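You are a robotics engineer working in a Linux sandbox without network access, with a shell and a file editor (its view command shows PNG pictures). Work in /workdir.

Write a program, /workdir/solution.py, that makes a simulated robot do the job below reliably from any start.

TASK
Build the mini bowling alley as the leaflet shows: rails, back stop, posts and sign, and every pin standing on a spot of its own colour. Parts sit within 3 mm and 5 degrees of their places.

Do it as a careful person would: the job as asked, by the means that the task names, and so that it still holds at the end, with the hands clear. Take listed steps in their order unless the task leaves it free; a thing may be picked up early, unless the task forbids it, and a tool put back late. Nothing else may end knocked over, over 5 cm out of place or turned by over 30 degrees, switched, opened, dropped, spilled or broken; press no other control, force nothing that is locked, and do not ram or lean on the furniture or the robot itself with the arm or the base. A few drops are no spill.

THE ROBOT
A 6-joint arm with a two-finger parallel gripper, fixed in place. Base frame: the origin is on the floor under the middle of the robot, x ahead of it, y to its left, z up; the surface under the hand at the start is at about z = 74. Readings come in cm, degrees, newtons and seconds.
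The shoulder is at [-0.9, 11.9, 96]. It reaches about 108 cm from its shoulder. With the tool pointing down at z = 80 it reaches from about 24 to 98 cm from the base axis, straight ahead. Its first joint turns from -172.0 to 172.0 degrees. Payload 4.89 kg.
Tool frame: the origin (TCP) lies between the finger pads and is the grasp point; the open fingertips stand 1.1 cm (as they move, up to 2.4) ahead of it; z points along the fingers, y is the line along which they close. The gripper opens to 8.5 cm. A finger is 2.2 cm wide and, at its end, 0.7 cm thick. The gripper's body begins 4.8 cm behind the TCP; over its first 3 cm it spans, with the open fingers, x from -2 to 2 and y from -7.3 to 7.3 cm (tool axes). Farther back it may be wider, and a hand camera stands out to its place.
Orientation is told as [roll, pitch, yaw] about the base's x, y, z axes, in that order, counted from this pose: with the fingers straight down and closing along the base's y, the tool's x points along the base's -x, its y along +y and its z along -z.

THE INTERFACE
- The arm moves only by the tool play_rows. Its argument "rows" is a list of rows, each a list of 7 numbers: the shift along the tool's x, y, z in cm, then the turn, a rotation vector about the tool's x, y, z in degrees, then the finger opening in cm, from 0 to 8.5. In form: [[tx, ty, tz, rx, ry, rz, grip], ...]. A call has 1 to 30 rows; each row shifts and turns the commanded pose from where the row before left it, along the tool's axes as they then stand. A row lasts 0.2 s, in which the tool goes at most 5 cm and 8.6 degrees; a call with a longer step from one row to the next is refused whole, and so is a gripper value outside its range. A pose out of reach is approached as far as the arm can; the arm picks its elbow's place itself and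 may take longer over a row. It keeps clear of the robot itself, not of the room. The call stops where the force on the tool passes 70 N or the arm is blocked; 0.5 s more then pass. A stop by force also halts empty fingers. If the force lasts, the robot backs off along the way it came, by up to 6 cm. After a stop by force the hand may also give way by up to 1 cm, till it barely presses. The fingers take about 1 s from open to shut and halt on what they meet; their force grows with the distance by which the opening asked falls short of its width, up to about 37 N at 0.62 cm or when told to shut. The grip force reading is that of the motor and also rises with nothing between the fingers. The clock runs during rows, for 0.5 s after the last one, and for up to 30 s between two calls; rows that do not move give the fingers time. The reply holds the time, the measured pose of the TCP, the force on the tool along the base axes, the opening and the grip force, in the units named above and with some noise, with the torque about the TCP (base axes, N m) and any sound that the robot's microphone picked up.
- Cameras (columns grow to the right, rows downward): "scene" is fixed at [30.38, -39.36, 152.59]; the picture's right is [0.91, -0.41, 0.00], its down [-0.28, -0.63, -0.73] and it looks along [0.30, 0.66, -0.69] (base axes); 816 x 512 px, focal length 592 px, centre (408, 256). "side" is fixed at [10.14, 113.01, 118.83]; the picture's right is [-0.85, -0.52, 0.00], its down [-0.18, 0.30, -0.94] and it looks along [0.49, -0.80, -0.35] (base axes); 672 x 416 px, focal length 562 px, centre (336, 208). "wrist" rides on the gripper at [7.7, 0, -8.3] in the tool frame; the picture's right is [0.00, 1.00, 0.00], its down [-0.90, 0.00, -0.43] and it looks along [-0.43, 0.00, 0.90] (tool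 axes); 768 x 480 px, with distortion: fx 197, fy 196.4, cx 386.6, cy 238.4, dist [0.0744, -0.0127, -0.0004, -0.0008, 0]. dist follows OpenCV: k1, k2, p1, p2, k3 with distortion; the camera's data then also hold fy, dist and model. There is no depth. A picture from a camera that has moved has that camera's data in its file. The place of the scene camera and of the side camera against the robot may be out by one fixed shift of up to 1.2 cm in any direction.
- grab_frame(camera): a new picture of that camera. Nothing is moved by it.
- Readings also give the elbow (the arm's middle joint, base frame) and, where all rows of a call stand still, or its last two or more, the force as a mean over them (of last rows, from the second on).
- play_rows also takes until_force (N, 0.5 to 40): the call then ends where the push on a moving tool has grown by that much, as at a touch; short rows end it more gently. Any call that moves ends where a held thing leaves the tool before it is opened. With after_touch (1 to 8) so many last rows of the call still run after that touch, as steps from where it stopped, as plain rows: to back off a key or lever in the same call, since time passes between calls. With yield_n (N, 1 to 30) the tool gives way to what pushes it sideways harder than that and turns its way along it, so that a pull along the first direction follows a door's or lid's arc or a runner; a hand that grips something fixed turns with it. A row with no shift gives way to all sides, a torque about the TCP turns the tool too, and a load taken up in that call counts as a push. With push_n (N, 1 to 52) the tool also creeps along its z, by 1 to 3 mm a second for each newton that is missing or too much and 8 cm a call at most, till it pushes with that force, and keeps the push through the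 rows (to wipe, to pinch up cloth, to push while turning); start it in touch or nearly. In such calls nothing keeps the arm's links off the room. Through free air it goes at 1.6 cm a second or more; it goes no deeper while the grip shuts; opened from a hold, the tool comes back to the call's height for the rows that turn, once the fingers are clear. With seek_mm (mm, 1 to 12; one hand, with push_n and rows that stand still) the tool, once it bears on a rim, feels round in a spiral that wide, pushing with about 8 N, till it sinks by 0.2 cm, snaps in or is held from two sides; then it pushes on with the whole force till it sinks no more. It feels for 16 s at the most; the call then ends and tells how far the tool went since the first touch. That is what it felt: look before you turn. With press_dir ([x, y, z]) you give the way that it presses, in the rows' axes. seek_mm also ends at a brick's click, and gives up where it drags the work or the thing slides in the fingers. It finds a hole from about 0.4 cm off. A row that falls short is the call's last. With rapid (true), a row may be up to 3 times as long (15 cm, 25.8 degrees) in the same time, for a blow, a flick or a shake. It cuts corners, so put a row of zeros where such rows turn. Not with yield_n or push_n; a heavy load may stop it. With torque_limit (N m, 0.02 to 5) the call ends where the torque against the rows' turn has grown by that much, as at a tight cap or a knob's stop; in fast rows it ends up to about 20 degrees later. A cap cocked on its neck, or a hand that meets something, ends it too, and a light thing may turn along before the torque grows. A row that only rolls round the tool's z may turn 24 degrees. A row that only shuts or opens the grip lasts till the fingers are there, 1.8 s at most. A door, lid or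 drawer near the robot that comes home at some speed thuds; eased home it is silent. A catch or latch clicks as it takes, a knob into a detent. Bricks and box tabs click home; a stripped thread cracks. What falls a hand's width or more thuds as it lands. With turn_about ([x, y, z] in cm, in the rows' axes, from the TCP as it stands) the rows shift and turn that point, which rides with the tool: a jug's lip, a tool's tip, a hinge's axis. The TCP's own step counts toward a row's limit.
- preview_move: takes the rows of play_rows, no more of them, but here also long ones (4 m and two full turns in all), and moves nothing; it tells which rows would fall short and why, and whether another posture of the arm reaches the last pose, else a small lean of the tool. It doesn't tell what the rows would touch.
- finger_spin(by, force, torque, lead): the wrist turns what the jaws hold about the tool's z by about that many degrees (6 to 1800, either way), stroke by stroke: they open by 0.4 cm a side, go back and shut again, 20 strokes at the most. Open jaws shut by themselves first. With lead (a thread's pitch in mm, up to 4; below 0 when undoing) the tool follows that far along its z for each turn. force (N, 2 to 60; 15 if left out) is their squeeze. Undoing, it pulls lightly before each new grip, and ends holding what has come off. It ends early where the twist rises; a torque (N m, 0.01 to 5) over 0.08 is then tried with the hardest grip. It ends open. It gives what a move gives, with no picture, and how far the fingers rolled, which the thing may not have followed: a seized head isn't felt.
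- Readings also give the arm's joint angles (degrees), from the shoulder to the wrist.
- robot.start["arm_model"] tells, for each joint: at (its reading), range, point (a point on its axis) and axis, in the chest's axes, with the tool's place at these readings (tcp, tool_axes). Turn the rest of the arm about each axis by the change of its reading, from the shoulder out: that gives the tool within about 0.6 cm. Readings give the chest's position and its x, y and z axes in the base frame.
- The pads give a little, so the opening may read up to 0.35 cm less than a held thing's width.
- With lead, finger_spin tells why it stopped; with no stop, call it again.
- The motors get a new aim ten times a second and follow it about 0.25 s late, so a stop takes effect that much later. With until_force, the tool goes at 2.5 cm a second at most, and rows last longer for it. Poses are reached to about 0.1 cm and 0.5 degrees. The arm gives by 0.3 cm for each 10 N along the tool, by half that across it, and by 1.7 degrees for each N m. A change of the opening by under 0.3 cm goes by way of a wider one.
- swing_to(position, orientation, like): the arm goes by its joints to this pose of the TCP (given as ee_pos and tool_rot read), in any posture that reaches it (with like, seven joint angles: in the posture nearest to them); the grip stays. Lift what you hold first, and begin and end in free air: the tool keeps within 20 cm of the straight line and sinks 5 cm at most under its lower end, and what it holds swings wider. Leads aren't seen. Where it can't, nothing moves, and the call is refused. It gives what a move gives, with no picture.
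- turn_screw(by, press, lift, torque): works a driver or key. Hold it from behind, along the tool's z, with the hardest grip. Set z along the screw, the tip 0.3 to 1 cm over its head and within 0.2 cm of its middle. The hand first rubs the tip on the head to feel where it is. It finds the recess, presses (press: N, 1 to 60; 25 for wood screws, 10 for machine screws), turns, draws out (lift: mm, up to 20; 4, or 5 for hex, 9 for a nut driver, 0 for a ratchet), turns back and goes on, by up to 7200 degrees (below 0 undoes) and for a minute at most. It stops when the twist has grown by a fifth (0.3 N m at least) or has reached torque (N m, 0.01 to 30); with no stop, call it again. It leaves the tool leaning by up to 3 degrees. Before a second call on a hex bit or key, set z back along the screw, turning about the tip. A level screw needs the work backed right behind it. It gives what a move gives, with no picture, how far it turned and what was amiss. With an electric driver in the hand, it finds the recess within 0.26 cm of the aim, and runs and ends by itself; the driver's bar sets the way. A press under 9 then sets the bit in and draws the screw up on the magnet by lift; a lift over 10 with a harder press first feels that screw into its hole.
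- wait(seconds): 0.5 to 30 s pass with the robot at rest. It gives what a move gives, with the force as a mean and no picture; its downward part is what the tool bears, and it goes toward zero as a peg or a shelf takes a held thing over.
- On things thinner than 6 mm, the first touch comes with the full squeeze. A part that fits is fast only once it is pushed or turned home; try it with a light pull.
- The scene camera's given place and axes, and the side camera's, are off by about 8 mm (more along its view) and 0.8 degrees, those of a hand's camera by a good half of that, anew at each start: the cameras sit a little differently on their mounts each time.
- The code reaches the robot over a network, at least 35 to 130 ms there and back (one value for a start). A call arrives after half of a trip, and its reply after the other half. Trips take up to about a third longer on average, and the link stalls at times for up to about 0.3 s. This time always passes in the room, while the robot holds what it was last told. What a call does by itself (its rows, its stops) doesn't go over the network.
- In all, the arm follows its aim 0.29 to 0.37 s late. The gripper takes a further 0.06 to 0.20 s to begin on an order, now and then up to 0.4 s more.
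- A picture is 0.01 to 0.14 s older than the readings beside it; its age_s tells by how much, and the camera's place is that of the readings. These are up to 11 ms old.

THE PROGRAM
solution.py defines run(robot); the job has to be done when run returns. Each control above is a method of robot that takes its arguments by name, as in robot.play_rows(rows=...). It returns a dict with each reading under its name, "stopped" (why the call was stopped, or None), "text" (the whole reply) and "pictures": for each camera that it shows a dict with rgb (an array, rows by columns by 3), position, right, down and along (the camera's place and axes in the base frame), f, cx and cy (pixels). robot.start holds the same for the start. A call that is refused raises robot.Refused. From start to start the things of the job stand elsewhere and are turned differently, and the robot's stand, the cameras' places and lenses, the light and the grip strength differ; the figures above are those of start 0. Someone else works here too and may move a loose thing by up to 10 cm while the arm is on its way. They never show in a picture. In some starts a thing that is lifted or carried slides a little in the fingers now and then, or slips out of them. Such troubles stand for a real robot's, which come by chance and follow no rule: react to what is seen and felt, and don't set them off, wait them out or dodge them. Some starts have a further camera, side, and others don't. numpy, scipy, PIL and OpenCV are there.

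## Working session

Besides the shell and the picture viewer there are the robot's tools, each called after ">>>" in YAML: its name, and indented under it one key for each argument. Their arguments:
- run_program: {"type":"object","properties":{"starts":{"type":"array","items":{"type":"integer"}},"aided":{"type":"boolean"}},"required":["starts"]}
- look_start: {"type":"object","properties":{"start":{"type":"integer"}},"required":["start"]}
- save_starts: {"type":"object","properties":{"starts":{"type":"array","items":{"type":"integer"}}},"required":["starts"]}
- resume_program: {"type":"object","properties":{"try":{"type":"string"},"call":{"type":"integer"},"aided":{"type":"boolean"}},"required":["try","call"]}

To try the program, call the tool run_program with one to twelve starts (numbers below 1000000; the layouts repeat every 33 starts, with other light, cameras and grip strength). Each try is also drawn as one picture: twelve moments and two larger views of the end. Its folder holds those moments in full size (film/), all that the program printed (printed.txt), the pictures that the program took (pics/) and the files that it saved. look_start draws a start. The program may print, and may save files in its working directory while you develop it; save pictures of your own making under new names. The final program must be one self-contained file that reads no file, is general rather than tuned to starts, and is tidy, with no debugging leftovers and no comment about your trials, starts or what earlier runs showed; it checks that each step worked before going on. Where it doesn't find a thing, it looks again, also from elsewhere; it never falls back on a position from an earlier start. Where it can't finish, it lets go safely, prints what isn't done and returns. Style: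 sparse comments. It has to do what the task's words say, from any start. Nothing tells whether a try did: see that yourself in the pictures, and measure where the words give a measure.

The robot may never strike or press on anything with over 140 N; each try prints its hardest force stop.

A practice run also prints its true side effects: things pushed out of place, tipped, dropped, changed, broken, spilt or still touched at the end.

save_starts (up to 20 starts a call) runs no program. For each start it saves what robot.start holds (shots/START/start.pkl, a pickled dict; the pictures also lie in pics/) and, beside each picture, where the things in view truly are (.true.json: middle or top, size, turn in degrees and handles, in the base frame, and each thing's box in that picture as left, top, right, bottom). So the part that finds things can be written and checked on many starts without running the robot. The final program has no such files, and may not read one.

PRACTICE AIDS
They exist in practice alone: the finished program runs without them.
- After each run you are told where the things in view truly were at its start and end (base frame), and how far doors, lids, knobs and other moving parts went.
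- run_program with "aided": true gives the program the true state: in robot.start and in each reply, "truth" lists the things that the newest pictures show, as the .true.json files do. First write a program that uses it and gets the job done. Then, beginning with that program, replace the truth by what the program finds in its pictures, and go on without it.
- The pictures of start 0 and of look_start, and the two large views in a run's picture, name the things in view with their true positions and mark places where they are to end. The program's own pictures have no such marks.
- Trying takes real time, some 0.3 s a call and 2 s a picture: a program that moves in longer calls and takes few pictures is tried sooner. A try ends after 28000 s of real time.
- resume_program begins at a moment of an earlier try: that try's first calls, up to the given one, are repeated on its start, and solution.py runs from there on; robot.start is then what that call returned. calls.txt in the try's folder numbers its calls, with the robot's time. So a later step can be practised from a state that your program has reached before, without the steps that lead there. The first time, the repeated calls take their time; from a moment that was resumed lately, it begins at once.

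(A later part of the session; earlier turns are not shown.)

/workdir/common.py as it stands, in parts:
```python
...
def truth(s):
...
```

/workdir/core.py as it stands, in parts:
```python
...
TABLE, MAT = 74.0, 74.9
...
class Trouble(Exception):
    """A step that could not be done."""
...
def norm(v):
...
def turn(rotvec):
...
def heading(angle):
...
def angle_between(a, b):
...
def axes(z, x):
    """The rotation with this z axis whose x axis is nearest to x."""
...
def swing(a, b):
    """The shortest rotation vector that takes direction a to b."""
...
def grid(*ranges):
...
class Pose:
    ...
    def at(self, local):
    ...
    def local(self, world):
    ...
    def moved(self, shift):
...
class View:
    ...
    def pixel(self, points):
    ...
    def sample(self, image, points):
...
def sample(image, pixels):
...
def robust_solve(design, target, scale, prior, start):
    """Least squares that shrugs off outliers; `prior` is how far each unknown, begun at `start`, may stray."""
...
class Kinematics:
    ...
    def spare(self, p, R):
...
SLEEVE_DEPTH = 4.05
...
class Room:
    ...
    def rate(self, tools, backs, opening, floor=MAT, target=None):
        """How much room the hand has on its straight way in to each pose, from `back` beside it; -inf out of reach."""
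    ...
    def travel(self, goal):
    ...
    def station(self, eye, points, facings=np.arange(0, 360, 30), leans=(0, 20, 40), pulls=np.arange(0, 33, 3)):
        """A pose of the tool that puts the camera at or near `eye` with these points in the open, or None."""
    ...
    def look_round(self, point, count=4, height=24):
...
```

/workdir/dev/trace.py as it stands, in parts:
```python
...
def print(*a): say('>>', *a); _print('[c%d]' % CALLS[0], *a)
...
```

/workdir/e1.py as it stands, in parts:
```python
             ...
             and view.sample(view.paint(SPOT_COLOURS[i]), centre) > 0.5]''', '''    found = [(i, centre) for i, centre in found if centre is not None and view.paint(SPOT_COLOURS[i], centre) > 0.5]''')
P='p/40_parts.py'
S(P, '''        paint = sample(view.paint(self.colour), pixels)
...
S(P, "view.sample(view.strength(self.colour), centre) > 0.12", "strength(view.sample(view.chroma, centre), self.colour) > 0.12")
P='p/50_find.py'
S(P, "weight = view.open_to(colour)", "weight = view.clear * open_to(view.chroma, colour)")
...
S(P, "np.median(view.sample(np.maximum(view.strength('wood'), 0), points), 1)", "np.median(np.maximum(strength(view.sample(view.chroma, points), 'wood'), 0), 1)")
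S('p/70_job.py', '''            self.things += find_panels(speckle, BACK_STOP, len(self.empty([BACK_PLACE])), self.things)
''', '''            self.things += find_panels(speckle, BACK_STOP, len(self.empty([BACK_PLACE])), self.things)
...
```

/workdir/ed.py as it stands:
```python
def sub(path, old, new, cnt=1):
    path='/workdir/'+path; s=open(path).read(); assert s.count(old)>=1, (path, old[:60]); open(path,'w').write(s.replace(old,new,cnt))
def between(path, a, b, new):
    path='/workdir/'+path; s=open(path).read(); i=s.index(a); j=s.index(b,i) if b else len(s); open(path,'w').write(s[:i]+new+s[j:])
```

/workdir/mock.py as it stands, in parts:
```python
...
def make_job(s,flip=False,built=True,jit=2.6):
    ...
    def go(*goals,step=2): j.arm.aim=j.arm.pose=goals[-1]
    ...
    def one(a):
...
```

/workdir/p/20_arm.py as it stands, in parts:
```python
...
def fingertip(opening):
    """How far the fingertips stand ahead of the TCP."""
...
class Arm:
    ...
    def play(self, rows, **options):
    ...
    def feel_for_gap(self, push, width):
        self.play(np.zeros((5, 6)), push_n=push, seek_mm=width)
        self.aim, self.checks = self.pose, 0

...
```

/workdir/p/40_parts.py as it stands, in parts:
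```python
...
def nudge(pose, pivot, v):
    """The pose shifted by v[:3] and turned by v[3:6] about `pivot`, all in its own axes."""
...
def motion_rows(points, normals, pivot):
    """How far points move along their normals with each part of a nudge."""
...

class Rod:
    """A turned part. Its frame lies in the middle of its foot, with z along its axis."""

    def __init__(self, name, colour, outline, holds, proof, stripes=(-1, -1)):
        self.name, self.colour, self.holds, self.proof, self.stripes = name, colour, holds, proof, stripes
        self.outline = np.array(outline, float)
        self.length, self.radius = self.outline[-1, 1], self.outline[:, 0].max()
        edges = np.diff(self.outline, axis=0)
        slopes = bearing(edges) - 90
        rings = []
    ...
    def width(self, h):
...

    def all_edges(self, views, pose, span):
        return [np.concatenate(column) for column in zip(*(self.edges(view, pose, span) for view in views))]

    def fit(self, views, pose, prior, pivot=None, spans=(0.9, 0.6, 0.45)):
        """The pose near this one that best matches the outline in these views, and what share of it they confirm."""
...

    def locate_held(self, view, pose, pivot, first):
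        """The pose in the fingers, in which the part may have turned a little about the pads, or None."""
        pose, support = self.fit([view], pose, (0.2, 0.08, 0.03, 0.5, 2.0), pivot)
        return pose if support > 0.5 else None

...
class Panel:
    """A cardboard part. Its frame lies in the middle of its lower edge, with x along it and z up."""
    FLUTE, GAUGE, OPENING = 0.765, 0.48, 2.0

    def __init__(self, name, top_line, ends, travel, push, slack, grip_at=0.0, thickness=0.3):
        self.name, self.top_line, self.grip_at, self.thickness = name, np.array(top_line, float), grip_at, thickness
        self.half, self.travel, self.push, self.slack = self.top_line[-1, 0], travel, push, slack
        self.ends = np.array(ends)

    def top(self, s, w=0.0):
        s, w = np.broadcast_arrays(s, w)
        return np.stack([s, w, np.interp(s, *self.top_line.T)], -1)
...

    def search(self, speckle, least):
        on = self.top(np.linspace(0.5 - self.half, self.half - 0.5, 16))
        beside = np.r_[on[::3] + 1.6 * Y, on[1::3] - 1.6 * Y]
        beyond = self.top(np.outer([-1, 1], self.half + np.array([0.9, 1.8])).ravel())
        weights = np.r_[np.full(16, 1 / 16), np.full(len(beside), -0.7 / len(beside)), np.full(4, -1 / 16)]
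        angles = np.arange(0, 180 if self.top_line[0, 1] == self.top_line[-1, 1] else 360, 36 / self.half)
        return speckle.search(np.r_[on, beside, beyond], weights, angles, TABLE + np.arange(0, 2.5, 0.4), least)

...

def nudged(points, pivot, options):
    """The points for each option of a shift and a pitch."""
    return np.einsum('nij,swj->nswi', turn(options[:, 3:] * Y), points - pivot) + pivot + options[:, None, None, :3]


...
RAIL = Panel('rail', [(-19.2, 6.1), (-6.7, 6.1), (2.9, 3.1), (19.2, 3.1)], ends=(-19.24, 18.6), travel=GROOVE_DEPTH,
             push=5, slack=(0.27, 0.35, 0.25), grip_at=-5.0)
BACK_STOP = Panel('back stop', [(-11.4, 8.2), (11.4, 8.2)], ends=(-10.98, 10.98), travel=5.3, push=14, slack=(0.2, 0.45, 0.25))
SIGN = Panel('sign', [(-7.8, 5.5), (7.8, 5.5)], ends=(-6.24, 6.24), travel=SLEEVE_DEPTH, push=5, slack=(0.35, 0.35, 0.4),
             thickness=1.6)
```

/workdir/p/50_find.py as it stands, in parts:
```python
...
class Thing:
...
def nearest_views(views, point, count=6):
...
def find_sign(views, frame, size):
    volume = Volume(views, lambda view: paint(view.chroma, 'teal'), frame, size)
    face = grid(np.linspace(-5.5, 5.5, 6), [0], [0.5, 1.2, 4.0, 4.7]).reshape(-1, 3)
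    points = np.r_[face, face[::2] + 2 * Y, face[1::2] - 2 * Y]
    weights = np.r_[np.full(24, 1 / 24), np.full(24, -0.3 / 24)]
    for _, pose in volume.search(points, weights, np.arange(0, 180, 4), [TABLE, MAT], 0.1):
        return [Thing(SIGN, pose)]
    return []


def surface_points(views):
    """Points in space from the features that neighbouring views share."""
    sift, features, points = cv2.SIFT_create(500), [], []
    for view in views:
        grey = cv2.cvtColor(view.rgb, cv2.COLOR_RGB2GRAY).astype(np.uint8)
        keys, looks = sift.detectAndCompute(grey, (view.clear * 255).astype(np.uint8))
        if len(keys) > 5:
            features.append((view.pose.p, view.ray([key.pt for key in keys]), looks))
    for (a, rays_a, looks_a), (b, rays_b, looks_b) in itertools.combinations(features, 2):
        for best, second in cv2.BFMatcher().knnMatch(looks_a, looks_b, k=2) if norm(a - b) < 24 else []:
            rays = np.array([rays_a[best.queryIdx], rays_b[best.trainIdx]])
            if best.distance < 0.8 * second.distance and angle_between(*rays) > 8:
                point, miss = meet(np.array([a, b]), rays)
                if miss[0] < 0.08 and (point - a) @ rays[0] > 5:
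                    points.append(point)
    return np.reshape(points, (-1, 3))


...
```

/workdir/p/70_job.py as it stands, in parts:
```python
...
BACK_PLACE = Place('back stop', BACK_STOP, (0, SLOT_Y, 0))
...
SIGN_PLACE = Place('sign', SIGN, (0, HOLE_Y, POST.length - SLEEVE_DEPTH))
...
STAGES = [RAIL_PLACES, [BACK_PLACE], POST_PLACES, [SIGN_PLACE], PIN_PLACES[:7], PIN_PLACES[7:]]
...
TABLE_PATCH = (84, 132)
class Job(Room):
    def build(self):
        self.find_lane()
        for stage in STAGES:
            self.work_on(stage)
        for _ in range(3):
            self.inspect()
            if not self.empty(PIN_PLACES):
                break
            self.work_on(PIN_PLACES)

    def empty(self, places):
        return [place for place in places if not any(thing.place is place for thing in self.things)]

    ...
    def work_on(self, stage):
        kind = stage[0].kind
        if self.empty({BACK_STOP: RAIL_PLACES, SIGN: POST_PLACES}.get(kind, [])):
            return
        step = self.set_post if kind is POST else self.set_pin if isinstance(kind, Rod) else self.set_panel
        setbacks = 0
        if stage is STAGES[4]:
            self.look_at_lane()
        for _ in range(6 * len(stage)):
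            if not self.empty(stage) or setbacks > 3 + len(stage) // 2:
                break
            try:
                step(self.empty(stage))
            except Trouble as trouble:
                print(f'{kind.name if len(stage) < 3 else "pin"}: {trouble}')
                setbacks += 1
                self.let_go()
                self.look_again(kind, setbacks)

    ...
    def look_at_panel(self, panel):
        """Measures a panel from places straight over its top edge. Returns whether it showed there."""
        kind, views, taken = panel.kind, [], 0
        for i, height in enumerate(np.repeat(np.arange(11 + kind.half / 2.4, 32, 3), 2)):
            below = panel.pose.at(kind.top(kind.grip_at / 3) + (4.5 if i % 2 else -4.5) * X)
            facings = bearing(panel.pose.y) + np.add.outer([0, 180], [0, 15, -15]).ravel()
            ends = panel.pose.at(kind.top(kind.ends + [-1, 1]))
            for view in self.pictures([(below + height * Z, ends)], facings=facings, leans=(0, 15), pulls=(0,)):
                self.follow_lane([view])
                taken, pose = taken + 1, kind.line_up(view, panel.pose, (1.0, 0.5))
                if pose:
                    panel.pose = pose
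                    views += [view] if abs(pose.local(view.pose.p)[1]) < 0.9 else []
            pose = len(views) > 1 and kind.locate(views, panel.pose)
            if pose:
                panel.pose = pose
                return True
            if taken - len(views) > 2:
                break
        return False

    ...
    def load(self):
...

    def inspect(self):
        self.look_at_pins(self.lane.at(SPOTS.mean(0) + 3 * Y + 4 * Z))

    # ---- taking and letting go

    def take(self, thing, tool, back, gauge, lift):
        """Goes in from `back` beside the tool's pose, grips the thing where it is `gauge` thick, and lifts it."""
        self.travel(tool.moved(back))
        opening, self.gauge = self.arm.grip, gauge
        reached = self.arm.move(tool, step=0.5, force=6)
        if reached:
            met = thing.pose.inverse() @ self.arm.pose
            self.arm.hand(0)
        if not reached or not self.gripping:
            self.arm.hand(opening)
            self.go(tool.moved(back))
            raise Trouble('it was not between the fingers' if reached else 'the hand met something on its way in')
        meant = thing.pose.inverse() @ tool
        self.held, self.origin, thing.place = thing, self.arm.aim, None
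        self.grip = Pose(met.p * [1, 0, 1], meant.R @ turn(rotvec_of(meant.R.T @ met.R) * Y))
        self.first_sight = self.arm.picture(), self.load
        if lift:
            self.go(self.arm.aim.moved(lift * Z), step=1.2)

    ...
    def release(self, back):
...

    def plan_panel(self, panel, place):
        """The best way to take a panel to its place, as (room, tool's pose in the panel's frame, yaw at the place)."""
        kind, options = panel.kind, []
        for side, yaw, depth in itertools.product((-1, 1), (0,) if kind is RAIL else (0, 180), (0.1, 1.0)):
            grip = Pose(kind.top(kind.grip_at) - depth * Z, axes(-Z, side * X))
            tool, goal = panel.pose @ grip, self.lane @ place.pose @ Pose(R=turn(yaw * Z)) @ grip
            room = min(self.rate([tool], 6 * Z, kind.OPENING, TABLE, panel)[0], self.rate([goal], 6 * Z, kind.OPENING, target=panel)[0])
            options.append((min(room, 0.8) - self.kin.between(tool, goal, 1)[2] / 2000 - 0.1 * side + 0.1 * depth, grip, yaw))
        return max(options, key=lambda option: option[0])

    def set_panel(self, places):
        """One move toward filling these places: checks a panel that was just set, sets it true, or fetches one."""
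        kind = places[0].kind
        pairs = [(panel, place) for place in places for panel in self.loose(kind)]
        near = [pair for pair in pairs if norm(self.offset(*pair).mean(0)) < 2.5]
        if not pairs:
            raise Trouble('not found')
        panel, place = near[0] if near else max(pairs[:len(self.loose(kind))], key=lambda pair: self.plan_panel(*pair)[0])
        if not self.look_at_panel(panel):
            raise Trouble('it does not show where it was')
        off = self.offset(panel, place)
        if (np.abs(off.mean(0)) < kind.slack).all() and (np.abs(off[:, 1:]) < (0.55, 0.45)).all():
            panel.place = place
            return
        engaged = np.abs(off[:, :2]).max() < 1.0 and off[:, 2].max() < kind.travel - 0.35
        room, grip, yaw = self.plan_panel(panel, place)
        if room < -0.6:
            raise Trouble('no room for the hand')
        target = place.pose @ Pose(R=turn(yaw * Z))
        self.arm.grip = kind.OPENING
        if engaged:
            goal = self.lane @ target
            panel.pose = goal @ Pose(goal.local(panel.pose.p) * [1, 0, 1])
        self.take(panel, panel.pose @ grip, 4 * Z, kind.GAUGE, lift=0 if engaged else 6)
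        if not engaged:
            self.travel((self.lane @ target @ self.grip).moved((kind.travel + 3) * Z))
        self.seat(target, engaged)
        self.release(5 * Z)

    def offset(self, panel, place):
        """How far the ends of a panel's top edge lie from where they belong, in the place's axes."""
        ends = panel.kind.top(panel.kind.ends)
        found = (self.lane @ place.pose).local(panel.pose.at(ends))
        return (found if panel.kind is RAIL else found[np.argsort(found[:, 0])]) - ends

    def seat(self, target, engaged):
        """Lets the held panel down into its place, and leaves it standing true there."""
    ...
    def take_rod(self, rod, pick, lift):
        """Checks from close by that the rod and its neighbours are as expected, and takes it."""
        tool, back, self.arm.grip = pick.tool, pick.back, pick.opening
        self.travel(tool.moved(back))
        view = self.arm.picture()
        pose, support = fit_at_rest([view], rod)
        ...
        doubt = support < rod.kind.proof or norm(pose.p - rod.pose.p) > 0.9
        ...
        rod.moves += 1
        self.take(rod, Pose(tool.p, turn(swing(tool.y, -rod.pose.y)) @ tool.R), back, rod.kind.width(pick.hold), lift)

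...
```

View /workdir/v/a.png

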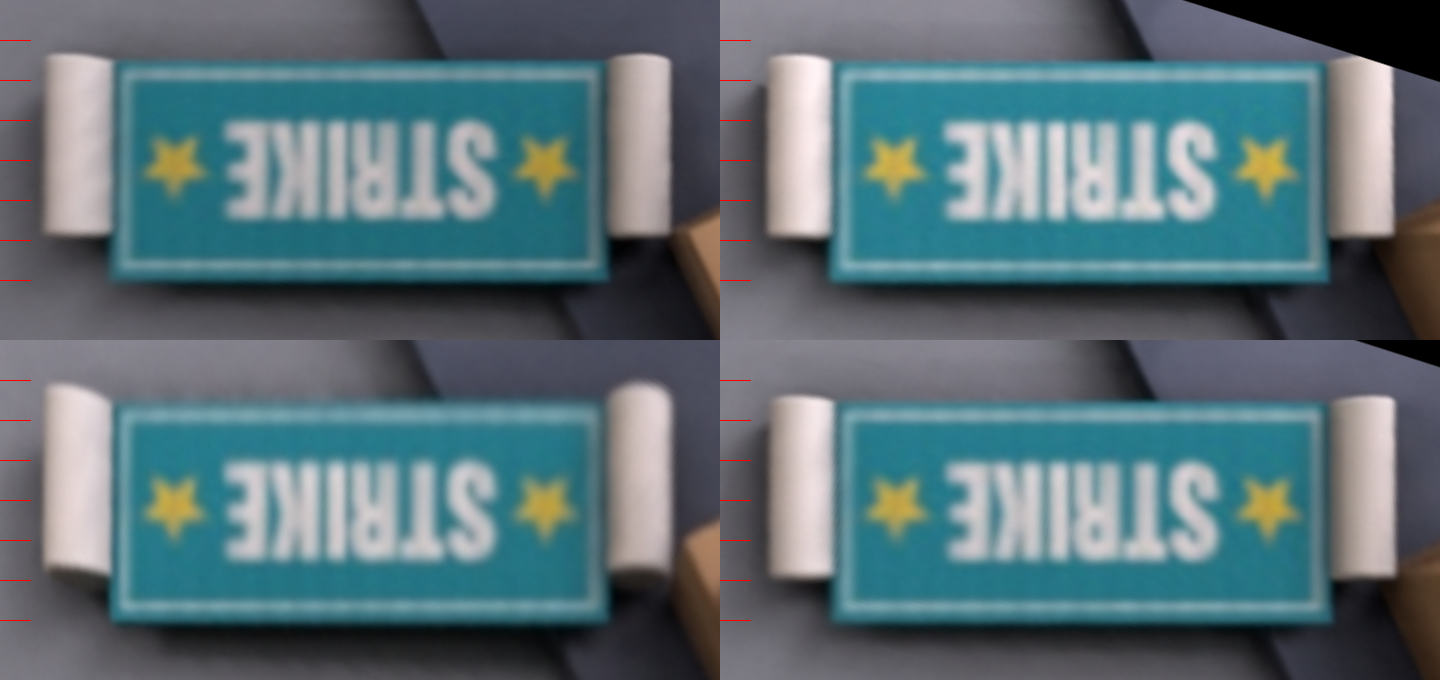

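```bash
cd /workdir && cp -r p p_bak_ctx8 && python - <<'E'
from ed import sub as S, between as B
f='p/40_parts.py'
S(f,'''class Rod:
    """A turned part.''','''def fit_edges(edges, views, pose, prior, pivot, spans):
    """The pose near this one that best matches a part's edges in these views, and what share of them they confirm."""
    total = np.zeros(7)
    for span in spans:
        points, normals, offsets, clean = map(np.concatenate, zip(*(edges(view, pose, span) for view in views)))
        if clean.sum() < 12:
            return pose, 0.0
        design = np.c_[motion_rows(points, normals, pivot), np.ones(len(offsets))][clean]
        v, miss = robust_solve(design, offsets[clean], 0.05, np.r_[prior, 0.02], total)
        pose, total[:6] = nudge(pose, pivot, v), total[:6] + v[:6]
    return pose, np.sum(miss < 0.12) / len(clean)


class Rod:
    """A turned part.''')
B(f,"    def all_edges(self","    def locate_held(self, view, pose, pivot, first):\n        \"\"\"The pose in the fingers, in which",'''    def fit(self, views, pose, prior, pivot=None):
        pivot = self.length / 2 * Z if pivot is None else pivot
        return fit_edges(self.edges, views, pose, np.r_[prior, 1e-3], pivot, (0.9, 0.6, 0.45))

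''')
S(f,"    FLUTE, GAUGE, OPENING = 0.765, 0.48, 2.0\n","    FLUTE, GAUGE = 0.765, 0.48\n")
S(f,'''    def search(self, speckle, least):''','''    def grips(self, pose):
        """The ways to take the part, as (preference, the tool's pose in the part's frame, the width in the fingers)."""
        return [(0.1 * (depth - side), Pose(self.top(self.grip_at) - depth * Z, axes(-Z, side * X)), self.GAUGE)
                for side, depth in itertools.product((-1, 1), (0.1, 1.0))]

    def search(self, speckle, least):''')
S(f,'''def nudged(points, pivot, options):''','''class Sign(Panel):
    """Where the sign lies flat, it is told by the white frame on its face and taken by its upper and lower edge."""
    MIDDLE, FRAME = 2.75 * Z, np.array([5.85, 0, 2.4])

    def grips(self, pose):
        if pose.z[2] > 0.9:
            return super().grips(pose)
        grips, height = [], 2 * self.MIDDLE[2]
        for side, lean, along in itertools.product((-1, 1), (0, -15, 15, -30, 30, -42, 42), (0, -2.5, 2.5)):
            R = turn(lean * Z) @ axes(-np.sign(pose.y[2]) * Y, side * X)
            back = fingertip(height) + (1.1 * abs(R[0, 2]) - 0.55) / abs(R[1, 2])
            grips.append((-abs(lean) / 100 - abs(along) / 20, Pose(self.MIDDLE + along * X - back * R[:, 2], R), height - 0.1))
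        return grips

    def edges(self, view, pose, span):
        """The frame's points in sight, their normals, how far out from them its line shows, and if it is a clean one."""
        eye, along = pose.local(view.pose.p), np.linspace(-0.85, 0.85, 9)
        frame = np.array([(side, 0, t) for side in (-1, 1) for t in along[::2]] + [(t, 0, side) for side in (-1, 1) for t in along])
        points, normals = self.MIDDLE + self.FRAME * frame + 0.18 * np.sign(eye[1]) * Y, np.trunc(frame)
        t = np.arange(-span - 0.24, span + 0.25, 0.03)
        pixels = view.pixel(pose.at(points[:, None] + normals[:, None] * t[:, None]))
        light = np.sqrt(sample(view.rgb[..., 0], pixels) + 8)
        ridge = light[:, 8:-8] - np.maximum(light[:, :-16], light[:, 16:])
        weight = np.maximum(ridge - 0.6 * ridge.max(1, keepdims=True), 1e-9)
        normals[:, 1] = ((points - eye) * normals).sum(1) / (eye - points)[:, 1]
        seen = sample(view.clear, pixels).min(1) > 0.99
        return points[seen], normals[seen], (weight @ t[8:-8] / weight.sum(1))[seen], ridge.max(1)[seen] > 0.5

    def locate_lying(self, views, pose):
        """The pose of the sign lying near this one, or None. The sleeves end short of its upper edge."""
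        if len(views) < 2:
            return None
        pose, support = fit_edges(self.edges, views, pose, (1, 1, 1, 10, 10, 10), self.MIDDLE, (0.9, 0.6, 0.4, 0.25))
        probes = pose.at(grid([-7, 7], [0], [0.4, 1.8, 3.7, 5.1]))
        colours = np.array([view.sample(view.rgb, probes) for view in views])
        lower, _, upper = norm(np.diff(colours, axis=-2)).mean((0, 1, 2))
        pose = pose if upper > lower else nudge(pose, self.MIDDLE, np.r_[0, 0, 0, 180 * Y])
        return pose if support > 0.65 and pose.z[2] < 0.9 else None

    def locate_held(self, view, pose, pivot, first):
        if abs(pose.local(view.pose.p)[1]) < 2:
            return super().locate_held(view, pose, pivot, first)
        pose, support = fit_edges(self.edges, [view], pose, (0.5, 0.3, 0.03, 1, 0.3, 3), self.MIDDLE, (0.9, 0.6, 0.4, 0.25))
        return pose if support > 0.6 else None


def nudged(points, pivot, options):''')
S(f,'''SIGN = Panel('sign', [(-7.8, 5.5), (7.8, 5.5)], ends=(-6.24, 6.24), travel=SLEEVE_DEPTH, push=5, slack=(0.35, 0.35, 0.4),
             thickness=1.6)''','''SIGN = Sign('sign', [(-7.8, 5.5), (7.8, 5.5)], ends=(-6.24, 6.24), travel=SLEEVE_DEPTH, push=5, slack=(0.35, 0.35, 0.4),
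            thickness=1.6)''')
f='p/50_find.py'
B(f,"    points = np.r_[face, face[::2] + 2 * Y","def surface_points",'''    weights, angles = np.r_[np.full(24, 1 / 24), np.full(24, -0.3 / 24)], np.arange(0, 180, 4)
    flat, around = Pose((0, 2.75, 0.8), turn(90 * X)), SIGN.MIDDLE + (face - SIGN.MIDDLE) * [1.3, 1, 2.4]
    for _, pose in itertools.islice(volume.search(flat.at(np.r_[face, around]), weights, angles, [TABLE, MAT, frame.p[2]], 0.3), 1):
        pose = SIGN.locate_lying(nearest_views(views, pose.p), pose @ flat)
        if pose:
            return [Thing(SIGN, pose)]
    for _, pose in volume.search(np.r_[face, face[::2] + 2 * Y, face[1::2] - 2 * Y], weights, angles, [TABLE, MAT], 0.1):
        return [Thing(SIGN, pose)]
    return []


''')
f='p/20_arm.py'
S(f,"self.play(np.zeros((5, 6)), push_n=push, seek_mm=width)","self.play(np.zeros((5, 6)), push_n=push, seek_mm=width, press_dir=(-Z @ self.aim.R).tolist())")
f='p/70_job.py'
S(f,'''        kind, views, taken = panel.kind, [], 0
''','''        kind, views, taken = panel.kind, [], 0
        if not panel.upright:
            pose = kind.locate_lying(self.look_round(panel.middle, 3, 20), panel.pose)
            panel.pose = pose or panel.pose
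            return bool(pose)
''')
S(f,"self.grip = Pose(met.p * [1, 0, 1], meant.R","self.grip = Pose(met.p - meant.y * meant.local(met.p)[1], meant.R")
S(f,"        self.take(rod, Pose(tool.p, turn(swing(tool.y, -rod.pose.y)) @ tool.R), back, rod.kind.width(pick.hold), lift)",
"""        tool = Pose(rod.pose.at(rod.pose.local(tool.p) * [1, 0, 1]), turn(swing(tool.y, -rod.pose.y)) @ tool.R)
        self.take(rod, tool, back, rod.kind.width(pick.hold), lift)""")
B(f,"    def plan_panel(self","    def set_panel(self",'''    def plan_panel(self, panel, place):
        """The best way to take a panel to its place, as (merit, grip, width in the fingers, its pose in the lane's frame)."""
        options = []
        for (liking, grip, gauge), yaw in itertools.product(panel.kind.grips(panel.pose), (0,) if panel.kind is RAIL else (0, 180)):
            target = place.pose @ Pose(R=turn(yaw * Z))
            tool, goal = panel.pose @ grip, self.lane @ target @ grip
            room = self.rate([tool, goal, goal], [6 * Z, 6 * Z, -5 * goal.z], gauge + 1.5, TABLE, panel).min()
            options.append((min(room, 0.8) - self.kin.between(tool, goal, 1)[2] / 2000 + liking, grip, gauge, target))
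        return max(options, key=lambda option: option[0])

''')
B(f,"        off = self.offset(panel, place)\n        if (np.abs(off.mean(0))","    def offset(self",'''        if self.seated(panel, place):
            panel.place = place
            return
        off = self.offset(panel, place)
        engaged = np.abs(off[:, :2]).max() < 1.0 and off[:, 2].max() < kind.travel - 0.35
        merit, grip, gauge, target = self.plan_panel(panel, place)
        if merit < -0.6:
            raise Trouble('no room for the hand')
        if kind is RAIL and not engaged and not self.empty([BACK_PLACE]):
            raise Trouble('it cannot be lifted from under the back stop')
        self.arm.grip = gauge + 1.5
        if engaged:
            goal = self.lane @ target
            panel.pose = goal @ Pose(goal.local(panel.pose.p) * [1, 0, 1])
        self.take(panel, panel.pose @ grip, 4 * Z, gauge, lift=0 if engaged else 6)
        if not engaged:
            self.travel((self.lane @ target @ self.grip).moved((kind.travel + 3) * Z))
        self.seat(target, engaged)
        self.release(-5 * self.arm.aim.z)

    def seated(self, panel, place):
        off = self.offset(panel, place)
        return (np.abs(off.mean(0)) < panel.kind.slack).all() and (np.abs(off[:, 1:]) < (0.55, 0.45)).all()

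''')
B(f,"        for _ in range(3):\n            self.inspect()","    def empty(self",'''        for _ in range(3):
            self.inspect()
            if not any(map(self.empty, STAGES)):
                break
            for stage in STAGES:
                self.work_on(stage)

''')
S(f,'''    def inspect(self):
''','''    def inspect(self):
        """Looks over what is built, and takes as not done whatever has left its place."""
        for panel in [thing for thing in self.things if isinstance(thing.kind, Panel) and thing.place]:
            pose = panel.pose
            if not self.look_at_panel(panel):
                panel.pose = pose
            elif not self.seated(panel, panel.place):
                panel.place = None
''')
S(f,"        if stage is STAGES[4]:\n","        if stage is STAGES[4] and self.empty(stage):\n")
E
cat mock.py; python build.py log trace; cat > t36.py <<'E'
from off import *
import sys
for run in sys.argv[1:]:
    V,lane,m=load(run,['survey','sweep'])
    V=V[:24]
    t=time.time(); s=find_sign(V,lane,TABLE_PATCH)[0]
    T=[x for x in truth(int(run.split('start')[1])%33) if 'sign' in x['name']][0]
    print(run,'%.1fs'%(time.time()-t),s.pose.at(2.75*Z)-T['centre'],s.pose.z,T['tilt'])
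E
python t36.py 013_start{2,4,8,9,13,20,25,28} 021_start2 016_start12 021_start15 022_start17
```

```text
from off import *
def make_job(s,flip=False,built=True,jit=2.6):
    class R: start=pickle.load(open(f'/workdir/shots/{s}/start.pkl','rb'))
    j=Job(R()); o,a=true_lane(s); j.lane=L=Pose(o,turn(np.degrees(a)*Z))
    up=L.R@[np.sin(np.radians(30)),0,np.cos(np.radians(30))]; normal=L.R@[np.cos(np.radians(30)),0,-np.sin(np.radians(30))]
    import core; core.find_stand_end=lambda v,l,s: np.sign(s)*26.2; j.fence_off([],Pose(L.at([18.3,jit,-2.3]),axes(up,unit(np.cross(normal,Z)))),20.7); j.fixtures[1].pose=j.fixtures[1].pose.moved(-jit*L.y)
    for t in truth(s):
        if 'pin' in t['name']:
            k=PINS[t['name'].split()[0]]; c=np.array(t['centre'])
            if t['tilt']<45: j.things.append(Thing(k,Pose(c-4.22*Z)))
            else:
                d=heading(t['yaw']+90.); d=d*np.sign(d@(c-L.at([4.6,30,0])))*(-1 if flip else 1)
                j.things.append(Thing(k,Pose(c-4.25*d,axes(d,Z))))
    if built:
        for st in STAGES[:4]:
            for p in st: t=Thing(p.kind,L@p.pose); t.place=p; j.things.append(t)
    def go(*goals,step=2): j.arm.aim=j.arm.pose=goals[-1]
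    j.go=go
    go(Pose(L.at([0,-10,26]),axes(-Z,-X)))
    return j
def dry(j,verbose=False):
    out=[]
    for st in STAGES[4:]:
        for _ in range(30):
            if not j.empty(st): break
            try:
                (rod,pick,pose),place=j.choose_move(j.empty(st))
                room,tool,back,j.arm.grip=pick[:4]; j.arm.opening=j.arm.grip
                j.travel(tool.moved(back)); j.go(tool)
                rod.pose=Pose(rod.pose.p,axes(rod.pose.z,np.cross(rod.pose.z,tool.y))); rod.moves+=1
                j.held,j.grip,rod.place=rod,rod.pose.inverse()@tool,None; j.arm.opening=rod.kind.width(pick.hold)
                tilt=angle_between(tool.z,-rod.pose.z)
                j.go(tool.moved(5*Z))
                if not rod.upright: j.travel((pose@j.grip).moved(10*Z))
                j.travel((pose@j.grip).moved(3*Z)); j.held=None
                was=rod.upright; rod.pose,rod.place=pose,place; j.go((pose@j.grip)@Pose(-5*Z))
                if not place or not was or room<0.4: out.append('%s%s%.0f%s(%.1f)'%(rod.kind.name[0],'' if was else 'L' if pick.hold>5 else 'Lbody',tilt,'' if place else '>S' if rod.upright else '>L',room))
            except Trouble as e:
                out.append('TROUBLE %s: %s'%(e,[(t.kind.name[0],j.lane.local(t.middle)[:2].round(0).tolist(),round(norm((t.middle-j.kin.base)[:2]))) for t in j.things if not t.place and any(p.kind is t.kind for p in st)])); j.held=None; break
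    return out
if __name__=='__main__':
    import sys
    from multiprocessing import Pool
    def one(a):
        t=time.time(); j=make_job(*a)
        if a[1] and all(t.upright for t in j.things): return None
        r=dry(j); return '%s %s %.0fs %s'%(a[0],'flip' if a[1] else '',time.time()-t,' '.join(r))
    ss=[int(a) for a in sys.argv[1:]] or range(33)
    with Pool(2) as p:
        for r in p.imap(one,[(s,f) for s in ss for f in (False,True)]):
            if r: print(r,flush=True)
1926 lines DEV
013_start2 2.1s [-0.04  0.07  0.13] [ 0.9  -0.44 -0.01] 90
013_start4 2.4s [-0.21  0.23  0.95] [0. 0. 1.] 0
013_start8 2.6s [ 2.08  0.17 -0.85] [0. 0. 1.] 0
013_start9 2.5s [ 0.07  0.12 -0.55] [0. 0. 1.] 11
013_start13 2.4s [-0.35  0.14  0.05] [0. 0. 1.] 0
013_start20 2.6s [-0.17 -0.13  0.05] [0. 0. 1.] 0
013_start25 2.3s [-0.01  0.    0.05] [0. 0. 1.] 0
013_start28 2.2s [0.17 0.15 0.05] [0. 0. 1.] 0
021_start2 1.7s [-0.03  0.04 -0.04] [ 0.9  -0.44 -0.  ] 90
016_start12 2.3s [ 0.11 -0.21  0.35] [0. 0. 1.] 4
021_start15 2.4s [-0.05 -0.1   0.05] [0. 0. 1.] 0
022_start17 2.5s [-0.16  0.2   0.05] [0. 0. 1.] 0
```

```bash
cd /workdir && cat > t37.py <<'E'
from mock import *
import sys
from multiprocessing import Pool
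def one(a):
    s,up=a
    j=make_job(s); j.things=[t for t in j.things if t.kind is not SIGN]
    T=[x for x in truth(s) if 'sign' in x['name']][0]
    x=heading(T['yaw']); z=up*np.cross(Z,x); c=np.array(T['centre']); 
    if s!=2: c[2]=T['foot_top_z'][0]+.8
    sign=Thing(SIGN,Pose(c-2.75*z,axes(z,x))); j.things.append(sign)
    t0=time.time(); merit,grip,gauge,target=j.plan_panel(sign,SIGN_PLACE); t0=time.time()-t0
    tool=sign.pose@grip; goal=j.lane@target@grip
    msg='%d %d %.1fs merit %.2f lean %.0f goalz %s spare %.1f'%(s,up,t0,merit,angle_between(tool.z,-Z),goal.z@j.lane.R,j.kin.spare(goal.p,goal.R))
    try:
        j.arm.grip=j.arm.opening=gauge+1.5
        j.travel(tool.moved(4*Z)); j.held,j.grip=sign,grip; j.arm.opening=gauge; j.go(tool.moved(6*Z))
        j.travel(goal.moved(7*Z)); j.held=None; sign.pose=j.lane@target; j.arm.opening=gauge+1.7; j.go(goal.moved(-5*goal.z))
        p=sign.pose.at(SIGN.top(0.)); st=j.station(p+14*Z,p); j.travel(st)
    except Trouble as e: msg+=' TROUBLE %s'%e
    return msg
with Pool(2) as p:
    for r in p.imap(one,[(s,u) for s in range(33) for u in (1,-1)]): print(r,flush=True)
E
python t37.py
```

```text
0 1 0.9s merit 0.75 lean 0 goalz [0. 1. 0.] spare 2.4
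0 -1 0.9s merit 0.67 lean 0 goalz [0. 1. 0.] spare 2.4
1 1 0.9s merit 0.67 lean 0 goalz [0. 1. 0.] spare 4.2
1 -1 0.8s merit 0.75 lean 0 goalz [0. 1. 0.] spare 4.2
2 1 0.9s merit 0.72 lean 0 goalz [0. 1. 0.] spare 2.4
2 -1 0.8s merit 0.70 lean 0 goalz [0. 1. 0.] spare 2.4
3 1 0.8s merit 0.76 lean 0 goalz [0. 1. 0.] spare 6.0
3 -1 0.8s merit 0.67 lean 0 goalz [0. 1. 0.] spare 6.0
4 1 0.6s merit 0.37 lean 15 goalz [0.26 0.97 0.  ] spare 3.1
4 -1 0.6s merit 0.44 lean 15 goalz [0.26 0.97 0.  ] spare 3.1
5 1 0.6s merit 0.37 lean 15 goalz [0.26 0.97 0.  ] spare 3.8
5 -1 0.6s merit 0.43 lean 15 goalz [0.26 0.97 0.  ] spare 3.8
6 1 0.8s merit 0.67 lean 0 goalz [0. 1. 0.] spare 4.2
6 -1 0.9s merit 0.75 lean 0 goalz [0. 1. 0.] spare 4.2
7 1 0.9s merit 0.74 lean 0 goalz [0. 1. 0.] spare 2.4
7 -1 0.8s merit 0.68 lean 0 goalz [0. 1. 0.] spare 2.4
8 1 0.7s merit 0.67 lean 0 goalz [0. 1. 0.] spare 2.4
8 -1 0.8s merit 0.75 lean 0 goalz [0. 1. 0.] spare 2.4
9 1 0.9s merit 0.41 lean 0 goalz [0. 1. 0.] spare 6.0
9 -1 0.9s merit 0.36 lean 0 goalz [0. 1. 0.] spare 6.0
10 1 0.9s merit 0.43 lean 30 goalz [0.5  0.87 0.  ] spare 4.6
10 -1 0.9s merit 0.36 lean 30 goalz [0.5  0.87 0.  ] spare 4.6
11 1 0.9s merit 0.58 lean 15 goalz [0.26 0.97 0.  ] spare 3.8
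11 -1 0.7s merit 0.54 lean 15 goalz [0.26 0.97 0.  ] spare 3.8
12 1 0.9s merit 0.48 lean 0 goalz [0. 1. 0.] spare 4.2
12 -1 0.8s merit 0.50 lean 0 goalz [0. 1. 0.] spare 4.2
13 1 0.8s merit 0.44 lean 30 goalz [0.5  0.87 0.  ] spare 0.7
13 -1 0.7s merit 0.36 lean 30 goalz [0.5  0.87 0.  ] spare 0.7
14 1 0.6s merit -2.89 lean 42 goalz [ 0.67 -0.74  0.  ] spare 22.4
14 -1 0.6s merit 0.30 lean 30 goalz [0.5  0.87 0.  ] spare 0.5
15 1 0.9s merit 0.70 lean 0 goalz [0. 1. 0.] spare 6.0
15 -1 0.8s merit 0.72 lean 0 goalz [0. 1. 0.] spare 6.0
16 1 1.0s merit 0.75 lean 0 goalz [0. 1. 0.] spare 6.0
16 -1 0.8s merit 0.67 lean 0 goalz [0. 1. 0.] spare 6.0
17 1 1.0s merit 0.45 lean 0 goalz [0. 1. 0.] spare 4.2
17 -1 0.8s merit 0.52 lean 0 goalz [0. 1. 0.] spare 4.2
18 1 0.8s merit 0.43 lean 30 goalz [0.5  0.87 0.  ] spare 2.5
18 -1 0.9s merit 0.36 lean 30 goalz [0.5  0.87 0.  ] spare 2.5
19 1 0.9s merit 0.70 lean 0 goalz [0. 1. 0.] spare 6.0
19 -1 0.9s merit 0.72 lean 0 goalz [0. 1. 0.] spare 6.0
20 1 0.9s merit 0.69 lean 0 goalz [0. 1. 0.] spare 4.5
20 -1 0.9s merit 0.73 lean 0 goalz [0. 1. 0.] spare 4.5
21 1 0.8s merit 0.67 lean 0 goalz [0. 1. 0.] spare 1.3
21 -1 0.9s merit 0.76 lean 0 goalz [0. 1. 0.] spare 1.3
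22 1 0.9s merit 0.75 lean 0 goalz [0. 1. 0.] spare 4.5
22 -1 0.9s merit 0.67 lean 0 goalz [0. 1. 0.] spare 4.5
23 1 0.8s merit 0.59 lean 15 goalz [0.26 0.97 0.  ] spare 3.8
23 -1 0.7s merit 0.51 lean 15 goalz [0.26 0.97 0.  ] spare 3.8
24 1 0.8s merit 0.76 lean 0 goalz [0. 1. 0.] spare 2.4
24 -1 0.9s merit 0.67 lean 0 goalz [0. 1. 0.] spare 2.4
25 1 0.8s merit 0.75 lean 0 goalz [0. 1. 0.] spare 1.9
25 -1 0.8s merit 0.67 lean 0 goalz [0. 1. 0.] spare 1.9
26 1 0.8s merit 0.53 lean 0 goalz [0. 1. 0.] spare 4.2
26 -1 0.8s merit 0.44 lean 0 goalz [0. 1. 0.] spare 4.2
27 1 0.9s merit 0.76 lean 0 goalz [0. 1. 0.] spare 4.2
27 -1 0.8s merit 0.67 lean 0 goalz [0. 1. 0.] spare 4.2
28 1 0.9s merit 0.72 lean 0 goalz [0. 1. 0.] spare 2.9
28 -1 0.8s merit 0.70 lean 0 goalz [0. 1. 0.] spare 2.9
29 1 0.8s merit 0.67 lean 0 goalz [0. 1. 0.] spare 0.7
29 -1 0.8s merit 0.75 lean 0 goalz [0. 1. 0.] spare 0.7
30 1 0.9s merit 0.67 lean 0 goalz [0. 1. 0.] spare 4.5
30 -1 1.0s merit 0.75 lean 0 goalz [0. 1. 0.] spare 4.5
31 1 1.0s merit 0.67 lean 0 goalz [0. 1. 0.] spare 6.0
31 -1 0.8s merit 0.75 lean 0 goalz [0. 1. 0.] spare 6.0
32 1 0.9s merit 0.67 lean 0 goalz [0. 1. 0.] spare 4.2
32 -1 0.8s merit 0.75 lean 0 goalz [0. 1. 0.] spare 4.2
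```

>>> run_program:
  starts: [2,35,5,10]
  aided: true

```text
start 2: the program ran to its end; ended at 969 s after 596 calls; force stops 0; side effects: none; picture: runs/024_start2/film.png
truly, at the start (base frame, cm): side rail middle [71.8, 26.0, 78.2], turned -90.0 degrees; side rail middle [76.0, 26.0, 78.2], turned -90.0 degrees; back stop middle [65.0, -0.5, 79.3], turned 0.0 degrees; dowel post middle [60.0, -12.5, 81.6], turned -90.0 degrees; dowel post middle [66.0, -12.5, 81.6], turned -90.0 degrees; strike sign middle [53.6, -20.1, 75.3], turned 64.0 degrees; red bottle pin middle [61.1, 60.7, 79.1], turned 63.0 degrees; yellow bottle pin middle [84.9, 56.3, 78.2], turned -101.0 degrees; yellow bottle pin middle [39.1, 62.8, 78.2], turned 42.0 degrees; green bottle pin middle [50.3, 64.7, 79.1], turned -114.0 degrees; green bottle pin middle [47.5, 58.4, 79.1], turned 97.0 degrees; green bottle pin middle [71.0, 53.6, 79.1], turned -172.0 degrees; blue bottle pin middle [47.6, 51.4, 79.1], turned -28.0 degrees; blue bottle pin middle [54.9, 58.1, 79.1], turned 137.0 degrees; blue bottle pin middle [63.6, 54.0, 79.1], turned -68.0 degrees; blue bottle pin middle [73.0, 64.0, 79.1], turned -30.0 degrees
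truly, at the end (base frame, cm): side rail middle [47.6, 26.8, 78.4], turned -90.0 degrees; side rail middle [67.2, 26.8, 78.4], turned -90.0 degrees; back stop middle [57.3, 9.3, 80.4], turned 0.0 degrees; dowel post middle [50.4, 6.0, 83.0], turned -30.0 degrees; dowel post middle [64.4, 6.0, 83.0], turned -90.0 degrees; strike sign middle [57.4, 6.0, 88.5], turned -180.0 degrees; red bottle pin middle [57.4, 24.8, 80.5], turned 19.0 degrees; yellow bottle pin middle [59.8, 20.8, 80.5], turned 4.0 degrees; yellow bottle pin middle [55.1, 20.8, 80.5], turned 42.0 degrees; green bottle pin middle [57.3, 16.8, 80.5], turned -130.0 degrees; green bottle pin middle [61.9, 17.1, 80.5], turned 127.0 degrees; green bottle pin middle [52.8, 17.0, 80.5], turned -142.0 degrees; blue bottle pin middle [59.7, 13.0, 80.5], turned -28.0 degrees; blue bottle pin middle [64.2, 13.2, 80.5], turned 62.0 degrees; blue bottle pin middle [50.7, 13.1, 80.5], turned -173.0 degrees; blue bottle pin middle [55.1, 13.0, 80.5], turned 75.0 degrees
[c404] rail: it cannot be lifted from under the back stop
[c466] rail: it cannot be lifted from under the back stop
[c536] rail: it does not show where it was
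[c594] rail: it cannot be lifted from under the back stop
[c594] ABORT troubles
[c594] errors r0.09 r0.07 b0.11 p0.02 p0.02 s0.02 b0.06 b0.13 b0.14 b0.10 g0.09 g0.23 g0.08 y0.12 y0.20 r0.03

start 35: the program ran to its end; ended at 896 s after 540 calls; force stops 0; side effects: none; picture: runs/024_start35/film.png
truly, at the start (base frame, cm): side rail middle [71.8, 26.0, 78.2], turned -90.0 degrees; side rail middle [76.0, 26.0, 78.2], turned -90.0 degrees; back stop middle [65.0, -0.5, 79.3], turned 0.0 degrees; dowel post middle [60.0, -12.5, 81.6], turned -90.0 degrees; dowel post middle [66.0, -12.5, 81.6], turned -90.0 degrees; strike sign middle [53.6, -20.1, 75.3], turned 64.0 degrees; red bottle pin middle [61.1, 60.7, 79.1], turned 63.0 degrees; yellow bottle pin middle [84.9, 56.3, 78.2], turned -101.0 degrees; yellow bottle pin middle [39.1, 62.8, 78.2], turned 42.0 degrees; green bottle pin middle [50.3, 64.7, 79.1], turned -114.0 degrees; green bottle pin middle [47.5, 58.4, 79.1], turned 97.0 degrees; green bottle pin middle [71.0, 53.6, 79.1], turned -172.0 degrees; blue bottle pin middle [47.6, 51.4, 79.1], turned -28.0 degrees; blue bottle pin middle [54.9, 58.1, 79.1], turned 137.0 degrees; blue bottle pin middle [63.6, 54.0, 79.1], turned -68.0 degrees; blue bottle pin middle [73.0, 64.0, 79.1], turned -30.0 degrees
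truly, at the end (base frame, cm): side rail middle [47.6, 26.2, 78.4], turned -89.0 degrees; side rail middle [67.2, 26.5, 78.4], turned -89.0 degrees; back stop middle [57.5, 8.8, 80.4], turned 1.0 degrees; dowel post middle [64.6, 5.7, 83.0], turned -89.0 degrees; dowel post middle [50.6, 5.5, 83.0], turned -89.0 degrees; strike sign middle [57.6, 5.6, 88.5], turned -179.0 degrees; red bottle pin middle [57.3, 24.3, 80.5], turned 49.0 degrees; yellow bottle pin middle [55.1, 20.4, 80.5], turned 172.0 degrees; yellow bottle pin middle [59.7, 20.6, 80.5], turned 12.0 degrees; green bottle pin middle [61.9, 16.6, 80.5], turned -143.0 degrees; green bottle pin middle [57.4, 16.6, 80.5], turned 172.0 degrees; green bottle pin middle [52.9, 16.5, 80.5], turned -142.0 degrees; blue bottle pin middle [64.2, 12.8, 80.5], turned -42.0 degrees; blue bottle pin middle [50.9, 12.6, 80.5], turned 152.0 degrees; blue bottle pin middle [59.8, 12.6, 80.5], turned -52.0 degrees; blue bottle pin middle [55.1, 12.5, 80.5], turned -149.0 degrees
[c328] pin: not found
[c386] pin: not found
[c447] pin: things are not as last seen
[c538] rail: it cannot be lifted from under the back stop
[c538] ABORT troubles
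[c538] errors r0.54 r0.24 b0.47 p0.55 p0.38 s0.46 b0.59 b0.63 b0.55 b0.33 g0.52 g0.42 g0.42 y0.52 y0.33 r0.52

start 5: the program ran to its end; ended at 473 s after 325 calls; force stops 0; side effects: none; picture: runs/024_start5/film.png
truly, at the start (base frame, cm): side rail middle [55.0, -60.7, 78.2], turned -135.0 degrees; side rail middle [58.0, -63.6, 78.2], turned -135.0 degrees; back stop middle [31.5, -74.6, 79.3], turned -45.0 degrees; dowel post middle [19.4, -79.5, 81.6], turned -135.0 degrees; dowel post middle [23.7, -83.8, 81.6], turned -135.0 degrees; strike sign middle [11.1, -87.7, 76.7], turned 162.0 degrees; red bottle pin middle [56.7, -24.5, 79.1], turned 7.0 degrees; yellow bottle pin middle [78.1, -42.9, 79.1], turned 36.0 degrees; yellow bottle pin middle [78.7, -14.8, 75.5], turned -42.0 degrees; green bottle pin middle [59.1, -2.8, 78.2], turned -170.0 degrees; green bottle pin middle [77.1, -29.3, 79.1], turned 41.0 degrees; green bottle pin middle [84.9, -33.1, 79.1], turned -165.0 degrees; blue bottle pin middle [60.9, -20.2, 79.1], turned -49.0 degrees; blue bottle pin middle [65.5, -23.5, 79.1], turned 115.0 degrees; blue bottle pin middle [73.3, -26.5, 79.1], turned -29.0 degrees; blue bottle pin middle [88.6, -24.2, 78.2], turned 78.0 degrees
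truly, at the end (base frame, cm): side rail middle [38.4, -42.8, 78.4], turned -135.0 degrees; side rail middle [52.3, -56.6, 78.4], turned -135.0 degrees; back stop middle [32.9, -62.1, 80.4], turned -45.0 degrees; dowel post middle [25.6, -59.5, 83.0], turned 60.0 degrees; dowel post middle [25.8, -70.2, 76.1], turned 166.0 degrees; strike sign middle [11.1, -87.7, 76.7], turned 162.0 degrees; red bottle pin middle [56.7, -24.5, 79.1], turned 7.0 degrees; yellow bottle pin middle [78.1, -42.9, 79.1], turned 36.0 degrees; yellow bottle pin middle [78.7, -14.8, 75.5], turned -42.0 degrees; green bottle pin middle [59.1, -2.8, 78.2], turned -170.0 degrees; green bottle pin middle [77.1, -29.3, 79.1], turned 41.0 degrees; green bottle pin middle [84.9, -33.1, 79.1], turned -165.0 degrees; blue bottle pin middle [60.9, -20.2, 79.1], turned -49.0 degrees; blue bottle pin middle [65.5, -23.5, 79.1], turned 115.0 degrees; blue bottle pin middle [73.3, -26.5, 79.1], turned -29.0 degrees; blue bottle pin middle [88.6, -24.2, 78.2], turned 78.0 degrees
[c167] post: a move was stopped: stopped in row 8: the held thing left the tool; the commanded pose is now the measured one
[c223] post: it does not show where it was
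[c273] post: not found
[c323] post: not found
[c323] ABORT troubles
[c323] errors r0.16 r0.21 b0.09 p0.03 p11.94/84 s32.51 b45.78 b46.30 b47.04 b47.87 g48.45 g47.48 g46.92 y39.76 y37.62 r29.64

start 10: the program ran to its end; ended at 1024 s after 628 calls; force stops 0; side effects: none; picture: runs/024_start10/film.png
truly, at the start (base frame, cm): side rail middle [71.8, -24.0, 78.2], turned -90.0 degrees; side rail middle [76.0, -24.0, 78.2], turned -90.0 degrees; back stop middle [65.0, -50.5, 79.3], turned 0.0 degrees; dowel post middle [60.0, -62.5, 81.6], turned -90.0 degrees; dowel post middle [66.0, -62.5, 81.6], turned -90.0 degrees; strike sign middle [64.3, -56.9, 77.6], turned 14.0 degrees; red bottle pin middle [51.5, 7.7, 79.1], turned -170.0 degrees; yellow bottle pin middle [59.0, 24.3, 78.2], turned 46.0 degrees; yellow bottle pin middle [40.6, 14.9, 75.5], turned 88.0 degrees; green bottle pin middle [57.9, 16.2, 79.1], turned 25.0 degrees; green bottle pin middle [66.7, 24.5, 78.2], turned 46.0 degrees; green bottle pin middle [82.0, 25.5, 75.5], turned -178.0 degrees; blue bottle pin middle [61.9, 3.2, 79.1], turned 100.0 degrees; blue bottle pin middle [39.7, 24.7, 78.2], turned 59.0 degrees; blue bottle pin middle [71.5, 15.9, 79.1], turned 134.0 degrees; blue bottle pin middle [91.2, 8.0, 78.2], turned 174.0 degrees
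truly, at the end (base frame, cm): side rail middle [47.1, -23.3, 78.4], turned -90.0 degrees; side rail middle [66.8, -23.2, 78.4], turned -90.0 degrees; back stop middle [56.9, -40.8, 80.4], turned 0.0 degrees; dowel post middle [49.9, -44.0, 83.0], turned 149.0 degrees; dowel post middle [63.8, -44.1, 83.0], turned -90.0 degrees; strike sign middle [56.9, -44.0, 88.5], turned 0.0 degrees; red bottle pin middle [57.0, -25.3, 80.5], turned -141.0 degrees; yellow bottle pin middle [54.7, -29.2, 80.5], turned 75.0 degrees; yellow bottle pin middle [59.2, -29.2, 80.5], turned 84.0 degrees; green bottle pin middle [52.4, -33.1, 80.5], turned 55.0 degrees; green bottle pin middle [57.0, -33.2, 80.5], turned 121.0 degrees; green bottle pin middle [61.4, -33.0, 80.5], turned -26.0 degrees; blue bottle pin middle [50.1, -37.0, 80.5], turned 144.0 degrees; blue bottle pin middle [59.1, -37.1, 80.5], turned 74.0 degrees; blue bottle pin middle [63.7, -37.0, 80.5], turned 119.0 degrees; blue bottle pin middle [54.6, -37.1, 80.5], turned 114.0 degrees
[c422] rail: it does not show where it was
[c492] rail: it cannot be lifted from under the back stop
[c552] rail: it cannot be lifted from under the back stop
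[c626] rail: it cannot be lifted from under the back stop
[c626] ABORT troubles
[c626] errors r0.07 r0.16 b0.04 p0.05 p0.08 s0.06 b0.12 b0.20 b0.18 b0.08 g0.10 g0.20 g0.05 y0.09 y0.08 r0.10
```

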